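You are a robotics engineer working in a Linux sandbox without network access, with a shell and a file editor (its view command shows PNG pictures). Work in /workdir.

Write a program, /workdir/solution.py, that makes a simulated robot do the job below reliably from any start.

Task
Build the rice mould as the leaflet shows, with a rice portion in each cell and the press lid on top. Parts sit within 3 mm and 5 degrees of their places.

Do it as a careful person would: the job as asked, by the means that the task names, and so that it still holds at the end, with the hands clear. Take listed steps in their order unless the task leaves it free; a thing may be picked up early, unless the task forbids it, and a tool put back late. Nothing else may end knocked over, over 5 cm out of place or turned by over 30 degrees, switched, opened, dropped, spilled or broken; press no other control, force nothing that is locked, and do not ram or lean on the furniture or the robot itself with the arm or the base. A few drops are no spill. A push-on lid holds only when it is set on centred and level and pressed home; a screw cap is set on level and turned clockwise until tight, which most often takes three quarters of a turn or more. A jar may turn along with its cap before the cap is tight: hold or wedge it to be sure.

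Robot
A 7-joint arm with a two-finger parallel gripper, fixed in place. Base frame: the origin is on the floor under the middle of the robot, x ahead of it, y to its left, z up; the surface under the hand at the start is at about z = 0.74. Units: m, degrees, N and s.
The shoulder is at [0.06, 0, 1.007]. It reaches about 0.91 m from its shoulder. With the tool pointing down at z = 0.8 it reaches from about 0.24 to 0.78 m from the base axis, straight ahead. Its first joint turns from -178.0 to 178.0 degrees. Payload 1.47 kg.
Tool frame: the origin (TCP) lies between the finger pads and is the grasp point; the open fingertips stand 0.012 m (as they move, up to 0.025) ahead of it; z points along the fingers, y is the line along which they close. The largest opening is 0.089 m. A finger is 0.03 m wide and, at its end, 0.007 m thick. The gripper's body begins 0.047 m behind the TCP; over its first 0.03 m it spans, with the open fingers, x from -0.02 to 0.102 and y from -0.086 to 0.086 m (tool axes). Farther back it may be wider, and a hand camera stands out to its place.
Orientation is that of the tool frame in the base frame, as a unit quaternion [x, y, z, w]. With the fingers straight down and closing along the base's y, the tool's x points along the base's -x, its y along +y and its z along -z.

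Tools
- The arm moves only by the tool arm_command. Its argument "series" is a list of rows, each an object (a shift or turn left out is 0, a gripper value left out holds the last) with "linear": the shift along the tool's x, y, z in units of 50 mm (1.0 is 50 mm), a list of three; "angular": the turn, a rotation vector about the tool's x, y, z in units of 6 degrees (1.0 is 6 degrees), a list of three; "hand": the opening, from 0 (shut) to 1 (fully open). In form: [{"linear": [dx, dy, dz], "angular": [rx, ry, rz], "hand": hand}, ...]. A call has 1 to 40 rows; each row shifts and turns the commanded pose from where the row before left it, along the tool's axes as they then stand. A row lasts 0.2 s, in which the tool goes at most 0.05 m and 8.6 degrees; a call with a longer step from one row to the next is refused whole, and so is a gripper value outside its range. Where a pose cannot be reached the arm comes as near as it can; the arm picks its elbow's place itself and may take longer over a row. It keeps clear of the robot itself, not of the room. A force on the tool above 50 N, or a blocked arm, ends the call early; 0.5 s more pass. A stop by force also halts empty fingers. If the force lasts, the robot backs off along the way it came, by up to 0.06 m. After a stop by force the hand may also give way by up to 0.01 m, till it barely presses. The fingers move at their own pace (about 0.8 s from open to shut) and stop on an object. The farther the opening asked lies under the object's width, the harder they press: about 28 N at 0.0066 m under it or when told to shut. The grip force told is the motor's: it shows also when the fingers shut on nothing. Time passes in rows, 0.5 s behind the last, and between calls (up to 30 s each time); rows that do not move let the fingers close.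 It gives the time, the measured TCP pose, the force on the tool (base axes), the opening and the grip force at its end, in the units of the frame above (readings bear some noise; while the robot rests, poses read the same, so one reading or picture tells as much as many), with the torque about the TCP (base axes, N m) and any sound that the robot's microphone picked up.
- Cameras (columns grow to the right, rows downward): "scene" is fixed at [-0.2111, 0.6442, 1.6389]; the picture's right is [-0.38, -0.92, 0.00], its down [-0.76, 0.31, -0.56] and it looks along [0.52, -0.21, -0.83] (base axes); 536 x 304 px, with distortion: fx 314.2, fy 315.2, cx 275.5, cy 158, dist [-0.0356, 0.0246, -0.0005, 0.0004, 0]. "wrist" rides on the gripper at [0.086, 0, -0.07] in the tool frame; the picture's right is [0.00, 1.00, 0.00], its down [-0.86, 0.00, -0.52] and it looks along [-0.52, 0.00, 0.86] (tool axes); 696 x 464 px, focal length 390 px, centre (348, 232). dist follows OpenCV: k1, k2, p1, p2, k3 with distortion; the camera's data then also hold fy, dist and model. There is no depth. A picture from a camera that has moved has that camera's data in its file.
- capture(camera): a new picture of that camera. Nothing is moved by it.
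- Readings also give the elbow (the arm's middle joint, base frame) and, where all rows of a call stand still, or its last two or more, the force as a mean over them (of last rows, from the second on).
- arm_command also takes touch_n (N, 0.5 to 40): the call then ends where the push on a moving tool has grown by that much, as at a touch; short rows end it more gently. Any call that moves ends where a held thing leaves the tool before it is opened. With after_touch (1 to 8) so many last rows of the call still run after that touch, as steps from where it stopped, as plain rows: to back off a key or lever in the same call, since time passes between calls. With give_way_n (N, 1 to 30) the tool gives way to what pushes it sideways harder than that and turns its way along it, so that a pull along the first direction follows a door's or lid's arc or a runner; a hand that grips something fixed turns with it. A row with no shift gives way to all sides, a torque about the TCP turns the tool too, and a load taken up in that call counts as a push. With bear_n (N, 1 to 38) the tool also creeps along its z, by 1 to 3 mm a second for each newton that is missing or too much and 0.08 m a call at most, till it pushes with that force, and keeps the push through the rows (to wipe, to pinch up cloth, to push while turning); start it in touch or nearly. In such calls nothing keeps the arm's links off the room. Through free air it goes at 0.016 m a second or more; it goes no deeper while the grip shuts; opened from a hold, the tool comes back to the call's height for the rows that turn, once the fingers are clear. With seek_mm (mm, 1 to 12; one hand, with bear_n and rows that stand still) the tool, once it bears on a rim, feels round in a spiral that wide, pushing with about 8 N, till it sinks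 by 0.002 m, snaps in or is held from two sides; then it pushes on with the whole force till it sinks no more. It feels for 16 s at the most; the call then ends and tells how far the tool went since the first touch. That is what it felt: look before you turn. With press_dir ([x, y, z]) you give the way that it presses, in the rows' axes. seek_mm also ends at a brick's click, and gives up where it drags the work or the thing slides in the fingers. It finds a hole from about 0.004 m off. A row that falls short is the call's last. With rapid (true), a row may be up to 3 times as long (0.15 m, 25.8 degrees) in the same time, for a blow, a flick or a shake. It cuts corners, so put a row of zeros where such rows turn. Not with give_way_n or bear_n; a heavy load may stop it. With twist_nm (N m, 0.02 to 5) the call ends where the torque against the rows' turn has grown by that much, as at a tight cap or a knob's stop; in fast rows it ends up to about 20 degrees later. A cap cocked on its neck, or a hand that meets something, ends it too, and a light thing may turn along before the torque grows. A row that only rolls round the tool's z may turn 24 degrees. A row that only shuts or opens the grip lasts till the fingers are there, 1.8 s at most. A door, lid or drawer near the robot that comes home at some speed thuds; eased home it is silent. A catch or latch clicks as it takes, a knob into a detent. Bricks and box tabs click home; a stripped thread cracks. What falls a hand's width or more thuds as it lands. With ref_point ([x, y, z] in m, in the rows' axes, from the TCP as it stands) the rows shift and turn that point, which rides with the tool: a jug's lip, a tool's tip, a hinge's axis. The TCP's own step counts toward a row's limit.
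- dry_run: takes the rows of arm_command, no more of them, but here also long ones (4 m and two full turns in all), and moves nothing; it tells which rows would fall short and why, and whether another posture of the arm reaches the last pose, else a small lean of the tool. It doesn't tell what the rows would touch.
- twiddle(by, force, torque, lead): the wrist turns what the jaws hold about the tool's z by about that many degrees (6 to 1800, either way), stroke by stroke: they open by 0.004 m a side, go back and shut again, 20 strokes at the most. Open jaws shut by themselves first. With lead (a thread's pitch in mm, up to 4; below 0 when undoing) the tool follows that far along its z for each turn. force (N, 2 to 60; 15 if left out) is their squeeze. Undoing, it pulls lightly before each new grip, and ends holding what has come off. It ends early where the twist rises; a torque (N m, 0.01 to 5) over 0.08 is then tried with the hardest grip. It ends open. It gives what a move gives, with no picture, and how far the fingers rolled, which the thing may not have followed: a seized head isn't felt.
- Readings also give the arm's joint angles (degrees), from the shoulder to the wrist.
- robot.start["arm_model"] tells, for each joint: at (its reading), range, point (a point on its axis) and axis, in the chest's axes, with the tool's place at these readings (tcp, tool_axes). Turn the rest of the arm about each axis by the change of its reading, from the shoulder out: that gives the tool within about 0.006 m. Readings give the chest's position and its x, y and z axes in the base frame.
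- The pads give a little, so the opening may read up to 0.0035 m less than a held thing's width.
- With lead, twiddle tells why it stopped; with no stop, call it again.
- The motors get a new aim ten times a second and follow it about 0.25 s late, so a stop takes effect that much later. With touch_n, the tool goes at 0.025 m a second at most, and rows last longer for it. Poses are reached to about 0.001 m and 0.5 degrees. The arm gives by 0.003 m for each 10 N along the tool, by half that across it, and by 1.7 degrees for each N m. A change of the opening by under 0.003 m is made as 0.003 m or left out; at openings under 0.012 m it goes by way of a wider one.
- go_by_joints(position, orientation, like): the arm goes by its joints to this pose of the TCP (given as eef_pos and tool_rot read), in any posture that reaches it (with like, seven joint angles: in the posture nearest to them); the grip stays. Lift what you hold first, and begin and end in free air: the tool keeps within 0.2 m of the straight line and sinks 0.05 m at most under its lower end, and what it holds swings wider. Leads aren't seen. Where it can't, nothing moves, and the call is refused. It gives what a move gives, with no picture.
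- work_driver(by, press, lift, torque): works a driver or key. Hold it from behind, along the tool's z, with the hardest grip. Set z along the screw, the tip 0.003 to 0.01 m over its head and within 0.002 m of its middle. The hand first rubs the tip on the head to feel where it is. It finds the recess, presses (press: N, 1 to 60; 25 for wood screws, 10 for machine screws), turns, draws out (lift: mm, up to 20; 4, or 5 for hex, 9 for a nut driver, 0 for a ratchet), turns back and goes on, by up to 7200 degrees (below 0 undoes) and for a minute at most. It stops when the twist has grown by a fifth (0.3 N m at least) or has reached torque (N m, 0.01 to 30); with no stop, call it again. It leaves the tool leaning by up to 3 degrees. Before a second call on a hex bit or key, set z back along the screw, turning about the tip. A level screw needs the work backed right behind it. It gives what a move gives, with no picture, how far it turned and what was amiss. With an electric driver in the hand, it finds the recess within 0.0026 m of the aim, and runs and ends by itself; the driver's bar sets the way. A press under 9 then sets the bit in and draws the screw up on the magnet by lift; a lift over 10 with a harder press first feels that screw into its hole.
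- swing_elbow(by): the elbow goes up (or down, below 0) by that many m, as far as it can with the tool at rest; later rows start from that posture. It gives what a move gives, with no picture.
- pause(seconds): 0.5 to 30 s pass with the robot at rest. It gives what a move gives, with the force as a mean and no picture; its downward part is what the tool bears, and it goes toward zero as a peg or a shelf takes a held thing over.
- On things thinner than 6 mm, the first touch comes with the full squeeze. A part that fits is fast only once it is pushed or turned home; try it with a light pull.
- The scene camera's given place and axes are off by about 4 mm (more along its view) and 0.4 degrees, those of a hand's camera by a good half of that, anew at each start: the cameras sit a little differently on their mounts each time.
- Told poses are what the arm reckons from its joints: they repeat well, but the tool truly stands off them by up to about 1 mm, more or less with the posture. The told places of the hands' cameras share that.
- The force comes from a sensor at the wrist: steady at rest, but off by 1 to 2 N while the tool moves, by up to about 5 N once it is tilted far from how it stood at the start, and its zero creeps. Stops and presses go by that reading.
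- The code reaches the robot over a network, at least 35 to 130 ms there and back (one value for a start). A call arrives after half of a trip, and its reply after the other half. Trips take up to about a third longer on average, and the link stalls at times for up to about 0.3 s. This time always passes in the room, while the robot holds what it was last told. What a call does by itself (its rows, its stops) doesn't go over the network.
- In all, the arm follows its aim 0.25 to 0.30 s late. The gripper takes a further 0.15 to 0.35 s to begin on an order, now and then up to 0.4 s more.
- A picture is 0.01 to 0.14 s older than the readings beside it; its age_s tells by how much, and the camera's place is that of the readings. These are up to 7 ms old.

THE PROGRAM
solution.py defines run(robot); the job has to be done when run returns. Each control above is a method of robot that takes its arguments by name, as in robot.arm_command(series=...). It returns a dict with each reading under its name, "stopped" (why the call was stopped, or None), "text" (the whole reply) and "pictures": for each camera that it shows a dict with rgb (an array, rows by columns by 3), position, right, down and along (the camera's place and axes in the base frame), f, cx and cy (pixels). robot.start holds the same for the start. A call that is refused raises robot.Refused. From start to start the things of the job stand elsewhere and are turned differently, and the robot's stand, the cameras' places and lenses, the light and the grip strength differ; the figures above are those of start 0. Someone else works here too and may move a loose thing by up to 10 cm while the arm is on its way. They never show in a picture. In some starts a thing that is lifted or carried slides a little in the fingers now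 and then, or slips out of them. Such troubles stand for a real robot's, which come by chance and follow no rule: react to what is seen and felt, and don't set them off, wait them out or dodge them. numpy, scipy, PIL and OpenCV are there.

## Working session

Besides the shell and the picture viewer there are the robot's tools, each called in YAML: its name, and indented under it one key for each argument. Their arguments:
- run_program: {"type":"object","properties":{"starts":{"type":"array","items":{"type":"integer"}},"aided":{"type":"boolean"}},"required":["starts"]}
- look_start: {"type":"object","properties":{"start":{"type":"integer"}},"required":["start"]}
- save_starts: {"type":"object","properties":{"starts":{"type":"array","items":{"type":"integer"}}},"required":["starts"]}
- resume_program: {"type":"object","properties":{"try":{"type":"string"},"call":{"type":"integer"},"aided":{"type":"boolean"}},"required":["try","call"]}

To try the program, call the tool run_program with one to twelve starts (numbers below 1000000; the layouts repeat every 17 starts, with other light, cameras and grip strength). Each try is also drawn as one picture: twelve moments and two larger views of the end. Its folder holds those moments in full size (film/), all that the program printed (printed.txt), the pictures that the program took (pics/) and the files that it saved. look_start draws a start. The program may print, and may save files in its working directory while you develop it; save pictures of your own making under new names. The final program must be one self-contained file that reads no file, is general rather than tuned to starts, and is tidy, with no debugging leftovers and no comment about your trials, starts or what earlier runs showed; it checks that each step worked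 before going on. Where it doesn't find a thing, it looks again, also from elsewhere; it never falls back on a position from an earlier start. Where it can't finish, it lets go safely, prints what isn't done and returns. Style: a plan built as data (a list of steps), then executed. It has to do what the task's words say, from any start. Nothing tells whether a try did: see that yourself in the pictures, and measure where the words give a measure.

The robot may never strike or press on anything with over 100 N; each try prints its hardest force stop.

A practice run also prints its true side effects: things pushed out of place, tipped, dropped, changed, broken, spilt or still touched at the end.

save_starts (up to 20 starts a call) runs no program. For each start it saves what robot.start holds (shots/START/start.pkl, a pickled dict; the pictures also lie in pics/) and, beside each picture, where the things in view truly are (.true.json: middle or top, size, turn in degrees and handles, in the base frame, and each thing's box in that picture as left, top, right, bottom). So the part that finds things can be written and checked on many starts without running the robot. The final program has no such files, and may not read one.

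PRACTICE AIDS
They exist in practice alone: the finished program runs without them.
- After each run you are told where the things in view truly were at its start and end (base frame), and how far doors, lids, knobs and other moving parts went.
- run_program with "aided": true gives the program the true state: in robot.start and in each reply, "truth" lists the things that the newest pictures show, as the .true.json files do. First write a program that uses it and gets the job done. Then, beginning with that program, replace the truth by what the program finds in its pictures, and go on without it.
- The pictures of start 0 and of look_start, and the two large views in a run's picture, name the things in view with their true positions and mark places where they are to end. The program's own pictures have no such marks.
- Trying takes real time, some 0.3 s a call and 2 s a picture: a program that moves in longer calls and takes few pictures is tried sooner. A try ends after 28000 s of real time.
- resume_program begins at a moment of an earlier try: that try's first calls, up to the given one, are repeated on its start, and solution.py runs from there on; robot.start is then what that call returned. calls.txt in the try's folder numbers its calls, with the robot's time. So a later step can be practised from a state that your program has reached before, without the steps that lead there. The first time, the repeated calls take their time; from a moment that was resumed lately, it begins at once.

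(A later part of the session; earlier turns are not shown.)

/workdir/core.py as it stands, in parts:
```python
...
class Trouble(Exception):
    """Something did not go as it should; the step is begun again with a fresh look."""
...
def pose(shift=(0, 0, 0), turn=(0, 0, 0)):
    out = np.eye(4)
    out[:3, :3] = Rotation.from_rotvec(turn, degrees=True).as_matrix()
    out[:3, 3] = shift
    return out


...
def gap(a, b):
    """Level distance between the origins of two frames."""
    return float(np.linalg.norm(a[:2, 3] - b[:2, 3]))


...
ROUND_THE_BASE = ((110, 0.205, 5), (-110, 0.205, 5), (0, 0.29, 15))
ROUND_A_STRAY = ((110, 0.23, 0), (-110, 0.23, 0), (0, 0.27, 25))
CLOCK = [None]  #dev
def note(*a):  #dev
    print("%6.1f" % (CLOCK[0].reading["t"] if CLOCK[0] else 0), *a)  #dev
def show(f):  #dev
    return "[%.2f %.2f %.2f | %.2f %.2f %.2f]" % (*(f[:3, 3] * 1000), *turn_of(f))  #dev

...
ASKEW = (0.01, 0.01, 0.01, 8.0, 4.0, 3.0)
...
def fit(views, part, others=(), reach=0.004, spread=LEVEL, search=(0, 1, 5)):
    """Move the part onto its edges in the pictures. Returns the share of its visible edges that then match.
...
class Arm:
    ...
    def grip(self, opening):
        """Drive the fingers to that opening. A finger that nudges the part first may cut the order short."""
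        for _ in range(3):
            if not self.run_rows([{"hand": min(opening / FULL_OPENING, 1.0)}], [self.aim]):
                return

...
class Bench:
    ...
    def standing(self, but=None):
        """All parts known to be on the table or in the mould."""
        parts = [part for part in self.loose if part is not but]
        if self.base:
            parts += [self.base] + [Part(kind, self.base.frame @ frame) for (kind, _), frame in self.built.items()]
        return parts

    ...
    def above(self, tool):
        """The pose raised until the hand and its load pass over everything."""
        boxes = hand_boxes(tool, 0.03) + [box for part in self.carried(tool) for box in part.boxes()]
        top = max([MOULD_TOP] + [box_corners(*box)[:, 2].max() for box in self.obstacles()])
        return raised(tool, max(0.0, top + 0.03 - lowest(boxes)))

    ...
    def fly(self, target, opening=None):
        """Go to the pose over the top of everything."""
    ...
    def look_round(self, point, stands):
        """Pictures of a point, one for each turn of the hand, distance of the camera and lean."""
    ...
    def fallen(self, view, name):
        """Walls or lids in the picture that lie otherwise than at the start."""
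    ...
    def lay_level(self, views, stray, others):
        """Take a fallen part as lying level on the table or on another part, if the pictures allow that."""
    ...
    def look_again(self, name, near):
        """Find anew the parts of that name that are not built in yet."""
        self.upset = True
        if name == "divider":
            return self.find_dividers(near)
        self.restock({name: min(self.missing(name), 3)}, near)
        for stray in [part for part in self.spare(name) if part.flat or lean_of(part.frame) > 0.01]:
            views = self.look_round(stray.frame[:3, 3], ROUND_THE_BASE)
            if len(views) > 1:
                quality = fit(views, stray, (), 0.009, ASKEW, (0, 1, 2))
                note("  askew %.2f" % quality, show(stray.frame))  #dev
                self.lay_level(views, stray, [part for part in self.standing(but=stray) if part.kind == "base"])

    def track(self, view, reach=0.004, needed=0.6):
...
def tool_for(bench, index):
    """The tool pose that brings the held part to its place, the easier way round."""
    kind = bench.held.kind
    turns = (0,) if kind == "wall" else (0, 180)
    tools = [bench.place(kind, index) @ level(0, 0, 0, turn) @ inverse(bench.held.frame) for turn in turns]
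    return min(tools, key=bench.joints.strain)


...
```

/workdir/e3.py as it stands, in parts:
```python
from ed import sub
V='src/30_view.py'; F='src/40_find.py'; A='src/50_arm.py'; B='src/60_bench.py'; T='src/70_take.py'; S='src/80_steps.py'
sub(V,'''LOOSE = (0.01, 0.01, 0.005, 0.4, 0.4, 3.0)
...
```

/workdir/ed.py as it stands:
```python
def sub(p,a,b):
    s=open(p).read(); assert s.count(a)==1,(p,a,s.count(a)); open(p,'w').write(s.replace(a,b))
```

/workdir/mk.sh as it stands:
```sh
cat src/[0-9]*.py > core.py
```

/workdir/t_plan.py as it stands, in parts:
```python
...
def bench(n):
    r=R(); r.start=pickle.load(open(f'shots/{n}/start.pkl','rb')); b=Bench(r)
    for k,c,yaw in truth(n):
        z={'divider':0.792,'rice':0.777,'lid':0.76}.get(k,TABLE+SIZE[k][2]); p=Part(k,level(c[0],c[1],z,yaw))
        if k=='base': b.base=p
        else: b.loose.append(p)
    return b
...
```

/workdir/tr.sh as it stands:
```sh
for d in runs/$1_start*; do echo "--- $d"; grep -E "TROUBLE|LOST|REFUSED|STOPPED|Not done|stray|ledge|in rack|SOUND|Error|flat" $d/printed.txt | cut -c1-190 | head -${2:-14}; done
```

View /workdir/o.png

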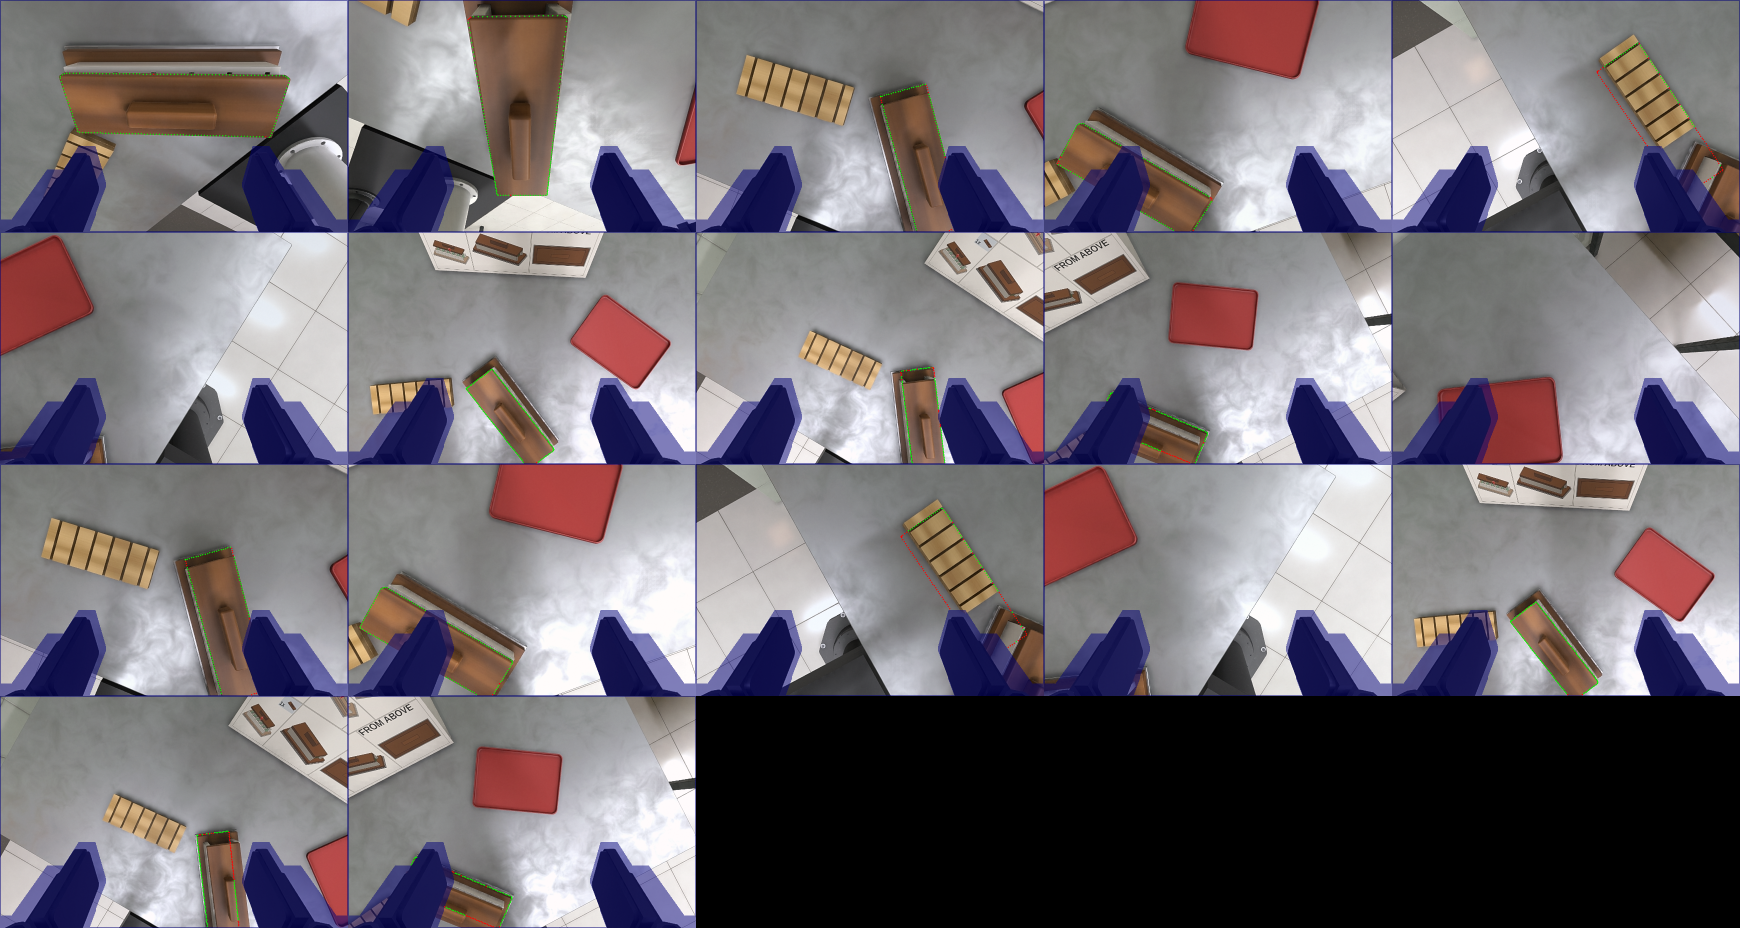

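```bash
cd /workdir && cat > e4.py <<'EOF'
from ed import sub
H='src/10_head.py'; B='src/60_bench.py'
sub(H,'''ROUND_A_STRAY = ((110, 0.23, 0), (-110, 0.23, 0), (0, 0.27, 25))
''','''ROUND_A_STRAY = ((110, 0.23, 0), (-110, 0.23, 0), (0, 0.27, 25))
ROUND_A_LONG_STRAY = ((110, 0.29, 5), (-110, 0.29, 5), (0, 0.32, 20))
''')
sub(B,'''            views = self.look_round(stray.frame[:3, 3], ROUND_THE_BASE)
            if len(views) > 1:
                quality = fit(views, stray, (), 0.009, ASKEW, (0, 1, 2))
                note("  askew %.2f" % quality, show(stray.frame))  #dev
                self.lay_level(views, stray, [part for part in self.standing(but=stray) if part.kind == "base"])
''','''            self.measure_stray(stray)

    def measure_stray(self, stray):
        """Measure a fallen wall or lid from several sides, since it may lie aslant on other things."""
        views = self.look_round(stray.frame[:3, 3], ROUND_A_LONG_STRAY)
        if len(views) < 2:
            return
        guesses = [stray] + [part for view in views for _, part in self.fallen(view, stray.name)
                             if gap(part.frame, stray.frame) < 0.03]
        qualities = [fit(views, guess, (), 0.009, ASKEW, (0, 1, 2)) for guess in guesses]
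        stray.frame = guesses[np.argmax(qualities)].frame
        note("  askew", np.round(qualities, 2), show(stray.frame))  #dev
        if max(qualities) < 0.6:
            self.loose.remove(stray)
        elif stray.flat:
            self.lay_level(views, stray, [self.base])
''')
EOF
python3 e4.py; sh mk.sh; cat > x_drop2.py <<'EOF'

DROPS = {}
_put = put
def put(bench):
    kind = bench.held.kind
    rng = np.random.default_rng(int(abs(bench.arm.correction[0, 3]) * 1e7))
    if not DROPS:
        DROPS["wall"] = [0] * int(rng.integers(0, 2)) + [1]
    if DROPS.get(kind) and DROPS[kind].pop(0):
        there, here = bench.above(tool_for(bench, bench.grasp.place)), bench.above(bench.arm.goal)
        t = rng.uniform(0.3, 0.85)
        tool = pose((there - here)[:3, 3] * t) @ here @ pose(turn=(rng.choice([-1, 1]) * 14, 0, rng.uniform(-12, 12)))
        bench.fly(tool)
        bench.arm.grip(0.07)
        note("DROPPED", kind, round(t, 2))
        raise Trouble("dropped")
    _put(bench)
PLAN = PLAN[:5]
EOF
cat core.py x_drop2.py > solution.py
```

```text
(no output)
```

run_program:
  starts: [52,54,56,59,62,65]
  aided: true

```text
start 52: the program ran to its end; ended at 321 s after 192 calls; force stops 0; side effects: none; picture: runs/031_start52/film.png
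truly, at the start (base frame, m): mould base middle [0.38, 0.035, 0.753], turned -142.0 degrees; slotted wall middle [0.673, 0.37, 0.765], turned -74.0 degrees; slotted wall middle [0.585, 0.39, 0.765], turned 95.0 degrees; divider middle [0.407, 0.403, 0.772], turned -84.0 degrees; divider middle [0.411, 0.367, 0.772], turned -84.0 degrees; divider middle [0.415, 0.332, 0.772], turned -84.0 degrees; divider middle [0.419, 0.296, 0.772], turned -84.0 degrees; divider middle [0.423, 0.26, 0.772], turned -84.0 degrees; divider middle [0.427, 0.224, 0.772], turned -84.0 degrees; rice portion middle [0.587, -0.19, 0.76], turned -124.0 degrees; rice portion middle [0.547, -0.248, 0.76], turned -124.0 degrees; rice portion middle [0.508, -0.305, 0.76], turned -124.0 degrees; rice portion middle [0.635, -0.265, 0.76], turned -124.0 degrees; rice portion middle [0.596, -0.322, 0.76], turned -124.0 degrees; press lid middle [0.628, 0.047, 0.764], turned -104.0 degrees; red tray middle [0.581, -0.271, 0.745], turned -124.0 degrees
truly, at the end (base frame, m): mould base middle [0.38, 0.035, 0.753], turned -142.0 degrees; slotted wall middle [0.358, 0.063, 0.781], turned 38.0 degrees; slotted wall middle [0.401, 0.008, 0.781], turned 38.0 degrees; divider middle [0.407, 0.403, 0.772], turned -84.0 degrees; divider middle [0.411, 0.367, 0.772], turned -84.0 degrees; divider middle [0.415, 0.332, 0.772], turned -84.0 degrees; divider middle [0.29, -0.037, 0.786], turned -142.0 degrees; divider middle [0.41, 0.259, 0.772], turned -83.0 degrees; divider middle [0.415, 0.225, 0.772], turned -84.0 degrees; rice portion middle [0.587, -0.19, 0.76], turned -124.0 degrees; rice portion middle [0.547, -0.248, 0.76], turned -124.0 degrees; rice portion middle [0.508, -0.305, 0.76], turned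 -124.0 degrees; rice portion middle [0.635, -0.265, 0.76], turned -124.0 degrees; rice portion middle [0.596, -0.322, 0.76], turned -124.0 degrees; press lid middle [0.628, 0.047, 0.764], turned -104.0 degrees; divider rack middle [0.417, 0.314, 0.751], turned -84.0 degrees

start 54: the program ran to its end; ended at 201 s after 120 calls; force stops 0; side effects: none; picture: runs/031_start54/film.png
truly, at the start (base frame, m): mould base middle [0.493, -0.064, 0.753], turned 10.0 degrees; slotted wall middle [0.716, 0.339, 0.765], turned -90.0 degrees; slotted wall middle [0.615, 0.339, 0.765], turned 74.0 degrees; divider middle [0.457, 0.39, 0.772], turned -77.0 degrees; divider middle [0.466, 0.355, 0.772], turned -77.0 degrees; divider middle [0.474, 0.32, 0.772], turned -77.0 degrees; divider middle [0.482, 0.285, 0.772], turned -77.0 degrees; divider middle [0.491, 0.25, 0.772], turned -77.0 degrees; divider middle [0.499, 0.215, 0.772], turned -77.0 degrees; rice portion middle [0.537, -0.236, 0.76], turned -91.0 degrees; rice portion middle [0.536, -0.306, 0.76], turned -91.0 degrees; rice portion middle [0.535, -0.376, 0.76], turned -91.0 degrees; rice portion middle [0.618, -0.272, 0.76], turned -91.0 degrees; rice portion middle [0.617, -0.342, 0.76], turned -91.0 degrees; press lid middle [0.585, 0.105, 0.764], turned -10.0 degrees; divider rack middle [0.478, 0.302, 0.751], turned -77.0 degrees
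truly, at the end (base frame, m): mould base middle [0.493, -0.064, 0.753], turned 10.0 degrees; slotted wall middle [0.499, -0.099, 0.781], turned -170.0 degrees; slotted wall middle [0.488, -0.029, 0.781], turned -171.0 degrees; divider middle [0.457, 0.389, 0.772], turned -77.0 degrees; divider middle [0.466, 0.354, 0.772], turned -77.0 degrees; divider middle [0.38, -0.083, 0.786], turned -171.0 degrees; rice portion middle [0.537, -0.236, 0.76], turned -91.0 degrees; rice portion middle [0.536, -0.306, 0.76], turned -91.0 degrees; rice portion middle [0.535, -0.376, 0.76], turned -91.0 degrees; rice portion middle [0.618, -0.272, 0.76], turned -91.0 degrees; rice portion middle [0.617, -0.342, 0.76], turned -91.0 degrees; press lid middle [0.585, 0.105, 0.764], turned -10.0 degrees; red tray middle [0.577, -0.307, 0.745], turned -91.0 degrees; divider rack middle [0.478, 0.302, 0.751], turned -76.0 degrees

start 56: the program ran to its end; ended at 339 s after 184 calls; force stops 0; side effects: none; picture: runs/031_start56/film.png
truly, at the start (base frame, m): mould base middle [0.46, 0.059, 0.753], turned -94.0 degrees; slotted wall middle [0.593, 0.335, 0.765], turned -87.0 degrees; slotted wall middle [0.659, 0.336, 0.765], turned 76.0 degrees; divider middle [0.348, 0.458, 0.772], turned -82.0 degrees; divider middle [0.353, 0.422, 0.772], turned -82.0 degrees; divider middle [0.358, 0.386, 0.772], turned -82.0 degrees; divider middle [0.363, 0.351, 0.772], turned -82.0 degrees; divider middle [0.368, 0.315, 0.772], turned -82.0 degrees; divider middle [0.373, 0.279, 0.772], turned -82.0 degrees; rice portion middle [0.389, -0.196, 0.76], turned -87.0 degrees; rice portion middle [0.393, -0.266, 0.76], turned -87.0 degrees; rice portion middle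 [0.396, -0.336, 0.76], turned -87.0 degrees; rice portion middle [0.473, -0.227, 0.76], turned -87.0 degrees; rice portion middle [0.476, -0.297, 0.76], turned -87.0 degrees; press lid middle [0.616, -0.055, 0.764], turned -79.0 degrees; divider rack middle [0.36, 0.369, 0.751], turned -82.0 degrees
truly, at the end (base frame, m): mould base middle [0.46, 0.059, 0.753], turned -94.0 degrees; slotted wall middle [0.495, 0.057, 0.781], turned -94.0 degrees; slotted wall middle [0.426, 0.061, 0.781], turned 86.0 degrees; divider middle [0.348, 0.458, 0.772], turned -82.0 degrees; divider middle [0.353, 0.422, 0.772], turned -82.0 degrees; divider middle [0.358, 0.386, 0.772], turned -82.0 degrees; divider middle [0.363, 0.351, 0.772], turned -82.0 degrees; divider middle [0.368, 0.315, 0.772], turned -82.0 degrees; divider middle [0.452, -0.056, 0.786], turned -93.0 degrees; rice portion middle [0.389, -0.196, 0.76], turned -87.0 degrees; rice portion middle [0.393, -0.266, 0.76], turned -87.0 degrees; rice portion middle [0.396, -0.336, 0.76], turned -87.0 degrees; rice portion middle [0.473, -0.227, 0.76], turned -87.0 degrees; rice portion middle [0.476, -0.297, 0.76], turned -87.0 degrees; press lid middle [0.616, -0.055, 0.764], turned -79.0 degrees; red tray middle [0.434, -0.264, 0.745], turned -87.0 degrees

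start 59: the program ran to its end; ended at 518 s after 249 calls; force stops 0; side effects: none; picture: runs/031_start59/film.png
truly, at the start (base frame, m): mould base middle [0.392, -0.055, 0.753], turned 65.0 degrees; slotted wall middle [0.625, 0.248, 0.765], turned -93.0 degrees; slotted wall middle [0.582, 0.275, 0.765], turned 90.0 degrees; divider middle [0.435, 0.326, 0.772], turned -88.0 degrees; divider middle [0.437, 0.29, 0.772], turned -88.0 degrees; divider middle [0.438, 0.254, 0.772], turned -88.0 degrees; divider middle [0.439, 0.218, 0.772], turned -88.0 degrees; divider middle [0.441, 0.182, 0.772], turned -88.0 degrees; divider middle [0.442, 0.146, 0.772], turned -88.0 degrees; rice portion middle [0.415, -0.308, 0.76], turned -103.0 degrees; rice portion middle [0.399, -0.377, 0.76], turned -103.0 degrees; rice portion middle [0.382, -0.445, 0.76], turned -103.0 degrees; rice portion middle [0.486, -0.362, 0.76], turned -103.0 degrees; rice portion middle [0.47, -0.43, 0.76], turned -103.0 degrees; press lid middle [0.608, -0.087, 0.764], turned -107.0 degrees; red tray middle [0.438, -0.386, 0.745], turned -103.0 degrees
truly, at the end (base frame, m): mould base middle [0.392, -0.054, 0.753], turned 65.0 degrees; slotted wall middle [0.36, -0.04, 0.781], turned -115.0 degrees; slotted wall middle [0.423, -0.069, 0.781], turned 65.0 degrees; divider middle [0.435, 0.327, 0.772], turned -88.0 degrees; divider middle [0.437, 0.291, 0.772], turned -88.0 degrees; divider middle [0.438, 0.255, 0.772], turned -88.0 degrees; divider middle [0.439, 0.219, 0.772], turned -88.0 degrees; divider middle [0.441, 0.183, 0.772], turned -88.0 degrees; divider middle [0.342, -0.158, 0.786], turned -115.0 degrees; rice portion middle [0.486, -0.362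, 0.76], turned -103.0 degrees; rice portion middle [0.47, -0.43, 0.76], turned -103.0 degrees; press lid middle [0.608, -0.087, 0.764], turned -107.0 degrees; red tray middle [0.438, -0.386, 0.745], turned -103.0 degrees; divider rack middle [0.439, 0.237, 0.751], turned -88.0 degrees

start 62: the program ran to its end; ended at 196 s after 118 calls; force stops 0; side effects: none; picture: runs/031_start62/film.png
truly, at the start (base frame, m): mould base middle [0.487, -0.025, 0.753], turned -175.0 degrees; slotted wall middle [0.708, 0.245, 0.765], turned -85.0 degrees; slotted wall middle [0.654, 0.198, 0.765], turned 85.0 degrees; divider middle [0.554, 0.3, 0.772], turned -107.0 degrees; divider middle [0.544, 0.266, 0.772], turned -107.0 degrees; divider middle [0.533, 0.231, 0.772], turned -107.0 degrees; divider middle [0.523, 0.197, 0.772], turned -107.0 degrees; divider middle [0.513, 0.162, 0.772], turned -107.0 degrees; divider middle [0.503, 0.128, 0.772], turned -107.0 degrees; rice portion middle [0.588, -0.328, 0.76], turned -92.0 degrees; rice portion middle [0.586, -0.398, 0.76], turned -92.0 degrees; rice portion middle [0.584, -0.468, 0.76], turned -92.0 degrees; rice portion middle [0.669, -0.365, 0.76], turned -92.0 degrees; rice portion middle [0.667, -0.435, 0.76], turned -92.0 degrees; press lid middle [0.751, -0.095, 0.764], turned -111.0 degrees
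truly, at the end (base frame, m): mould base middle [0.487, -0.025, 0.753], turned -175.0 degrees; slotted wall middle [0.491, -0.06, 0.781], turned -175.0 degrees; slotted wall middle [0.484, 0.01, 0.781], turned -175.0 degrees; divider middle [0.554, 0.3, 0.772], turned -107.0 degrees; divider middle [0.538, 0.265, 0.772], turned -107.0 degrees; divider middle [0.533, 0.231, 0.772], turned -107.0 degrees; divider middle [0.523, 0.197, 0.772], turned -107.0 degrees; divider middle [0.513, 0.162, 0.772], turned -107.0 degrees; divider middle [0.373, -0.034, 0.786], turned -174.0 degrees; rice portion middle [0.588, -0.328, 0.76], turned -92.0 degrees; rice portion middle [0.586, -0.398, 0.76], turned -92.0 degrees; rice portion middle [0.584, -0.468, 0.76], turned -92.0 degrees; rice portion middle [0.669, -0.365, 0.76], turned -92.0 degrees; rice portion middle [0.667, -0.435, 0.76], turned -92.0 degrees; press lid middle [0.751, -0.095, 0.764], turned -111.0 degrees; divider rack middle [0.528, 0.214, 0.751], turned -107.0 degrees

start 65: the program ran to its end; ended at 216 s after 138 calls; force stops 0; side effects: none; picture: runs/031_start65/film.png
truly, at the start (base frame, m): mould base middle [0.6, -0.054, 0.753], turned -79.0 degrees; slotted wall middle [0.741, 0.18, 0.765], turned -98.0 degrees; slotted wall middle [0.636, 0.293, 0.765], turned 86.0 degrees; divider middle [0.538, 0.347, 0.772], turned -87.0 degrees; divider middle [0.54, 0.311, 0.772], turned -87.0 degrees; divider middle [0.542, 0.275, 0.772], turned -87.0 degrees; divider middle [0.544, 0.239, 0.772], turned -87.0 degrees; divider middle [0.546, 0.203, 0.772], turned -87.0 degrees; divider middle [0.548, 0.167, 0.772], turned -87.0 degrees; rice portion middle [0.551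, -0.314, 0.76], turned -93.0 degrees; rice portion middle [0.548, -0.384, 0.76], turned -93.0 degrees; rice portion middle [0.544, -0.454, 0.76], turned -93.0 degrees; rice portion middle [0.631, -0.353, 0.76], turned -93.0 degrees; rice portion middle [0.628, -0.422, 0.76], turned -93.0 degrees; press lid middle [0.758, -0.096, 0.764], turned -93.0 degrees; red tray middle [0.589, -0.386, 0.745], turned -93.0 degrees
truly, at the end (base frame, m): mould base middle [0.6, -0.054, 0.753], turned -79.0 degrees; slotted wall middle [0.565, -0.06, 0.781], turned 101.0 degrees; slotted wall middle [0.634, -0.047, 0.781], turned -79.0 degrees; divider middle [0.538, 0.347, 0.772], turned -87.0 degrees; divider middle [0.54, 0.311, 0.772], turned -87.0 degrees; divider middle [0.542, 0.275, 0.772], turned -87.0 degrees; divider middle [0.544, 0.239, 0.772], turned -87.0 degrees; divider middle [0.546, 0.203, 0.772], turned -87.0 degrees; divider middle [0.622, -0.167, 0.786], turned -79.0 degrees; rice portion middle [0.551, -0.314, 0.76], turned -93.0 degrees; rice portion middle [0.548, -0.384, 0.76], turned -93.0 degrees; rice portion middle [0.544, -0.454, 0.76], turned -93.0 degrees; rice portion middle [0.631, -0.353, 0.76], turned -93.0 degrees; rice portion middle [0.628, -0.422, 0.76], turned -93.0 degrees; press lid middle [0.758, -0.096, 0.764], turned -93.0 degrees; red tray middle [0.589, -0.386, 0.745], turned -93.0 degrees
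```

```bash
cd /workdir && cat fin.sh && sh fin.sh && wc -l solution.py && awk 'length>120' solution.py && OMP_NUM_THREADS=1 python -c "import solution" && sh tr.sh 031 | tail -80
```

```text
sh mk.sh
python3 - <<'PY'
import re
text = "".join(l for l in open("core.py") if not l.rstrip().endswith("#dev"))
text = re.sub(r"\n+(# -{20,} [^\n]*)\n+", r"\n\n\n\1\n\n", text)
text = re.sub(r"\n{4,}", "\n\n\n", text).rstrip() + "\n"
open("solution.py", "w").write(text)
PY
1815 solution.py
--- runs/031_start52
  60.0 TROUBLE dropped
  60.0 LOST wall [469.33 220.34 885.26 | 10.43 11.60 98.13]
  72.3 survey {'wall': [(0.89, 'flat wall'), 0.83]}
  92.7   stray at [515.29 225.72 768.16 | -0.35 8.01 68.55]
 149.5 TROUBLE the wall does not go in
 185.1 TROUBLE the wall does not go in
 277.8   in rack 5 of 6
 292.7   stray 0.28 0.97 [394.71 295.07 772.13 | -89.98 -5.30 4.98] lean 90
 292.7   stray at [394.71 295.07 772.13 | -89.98 -5.30 4.98]
 292.7 TROUBLE the divider is not where it was
--- runs/031_start54
  57.3 TROUBLE dropped
  57.3 LOST wall [509.54 43.25 885.40 | -12.14 -9.16 76.17]
  69.1 survey {'wall': [1.0, (0.9, 'flat wall')]}
  89.9   stray at [553.59 22.77 792.42 | 4.94 -4.60 73.88]
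--- runs/031_start56
  55.3 TROUBLE dropped
  55.3 LOST wall [554.98 233.68 885.01 | 11.46 -11.07 -97.79]
 214.9 survey {'wall': [(0.9, 'flat wall')]}
 235.0   stray at [602.22 224.42 752.00 | 0.00 0.00 77.29]
 235.0 grasp flat_wall r 0.587 0 0 0 0.01 0.05
 235.0   ledge lid [-125.00 0.00 12.00 | 0.00 0.00 90.00]
 260.0   ledge moved [0.00 -1.37 0.00 | 0.00 0.00 0.07]
--- runs/031_start59
  56.9 TROUBLE dropped
  56.9 LOST wall [450.21 90.30 886.26 | -11.07 -10.94 83.25]
  69.1 survey {'wall': [(0.9, 'flat wall'), 0.78]}
  90.0   stray at [544.47 93.38 757.46 | 10.95 8.67 76.76]
 116.9 SWING STOPPED [0.3685, -0.0255, 0.9097] []
 116.9 TROUBLE a move was stopped: the held thing left the tool; the commanded pose i
 116.9 LOST wall [369.45 -25.78 888.19 | 0.54 -0.23 106.54]
 128.7 survey {'wall': [(0.9, 'flat wall'), 0.8]}
 148.4   stray at [387.19 -20.01 778.00 | 0.00 0.00 103.82]
 225.6 STOPPED stopped in row 4: the held thing left the tool; the commanded pose is now the measured one [0.6149, 0.2436, 0.8773] 0.0
 225.6 TROUBLE a move was stopped: stopped in row 4: the held thing left the tool; th
 225.6 LOST wall [615.13 243.27 885.22 | 0.00 -0.13 -93.49]
 231.3 survey {'wall': [(0.87, 'flat wall')]}
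 254.1   stray at [655.14 248.63 752.00 | 0.00 0.00 85.94]
--- runs/031_start62
  55.9 TROUBLE dropped
  55.9 LOST wall [596.53 130.89 886.40 | 11.41 10.76 91.37]
  68.2 survey {'wall': [1.0, (0.9, 'flat wall')]}
  88.7   stray at [591.35 136.23 767.21 | -5.90 3.80 68.00]
--- runs/031_start65
  86.4 TROUBLE dropped
  86.4 LOST wall [668.25 80.64 885.33 | -10.85 12.19 -107.84]
  92.8 survey {'wall': [(0.85, 'flat wall')]}
 117.3   stray at [697.15 68.14 757.07 | 2.79 4.82 83.11]
 117.3 grasp flat_wall r 0.641 0 0 0 0.01 0.05
 117.3   ledge base [0.00 51.00 12.00 | 0.00 0.00 0.00]
```

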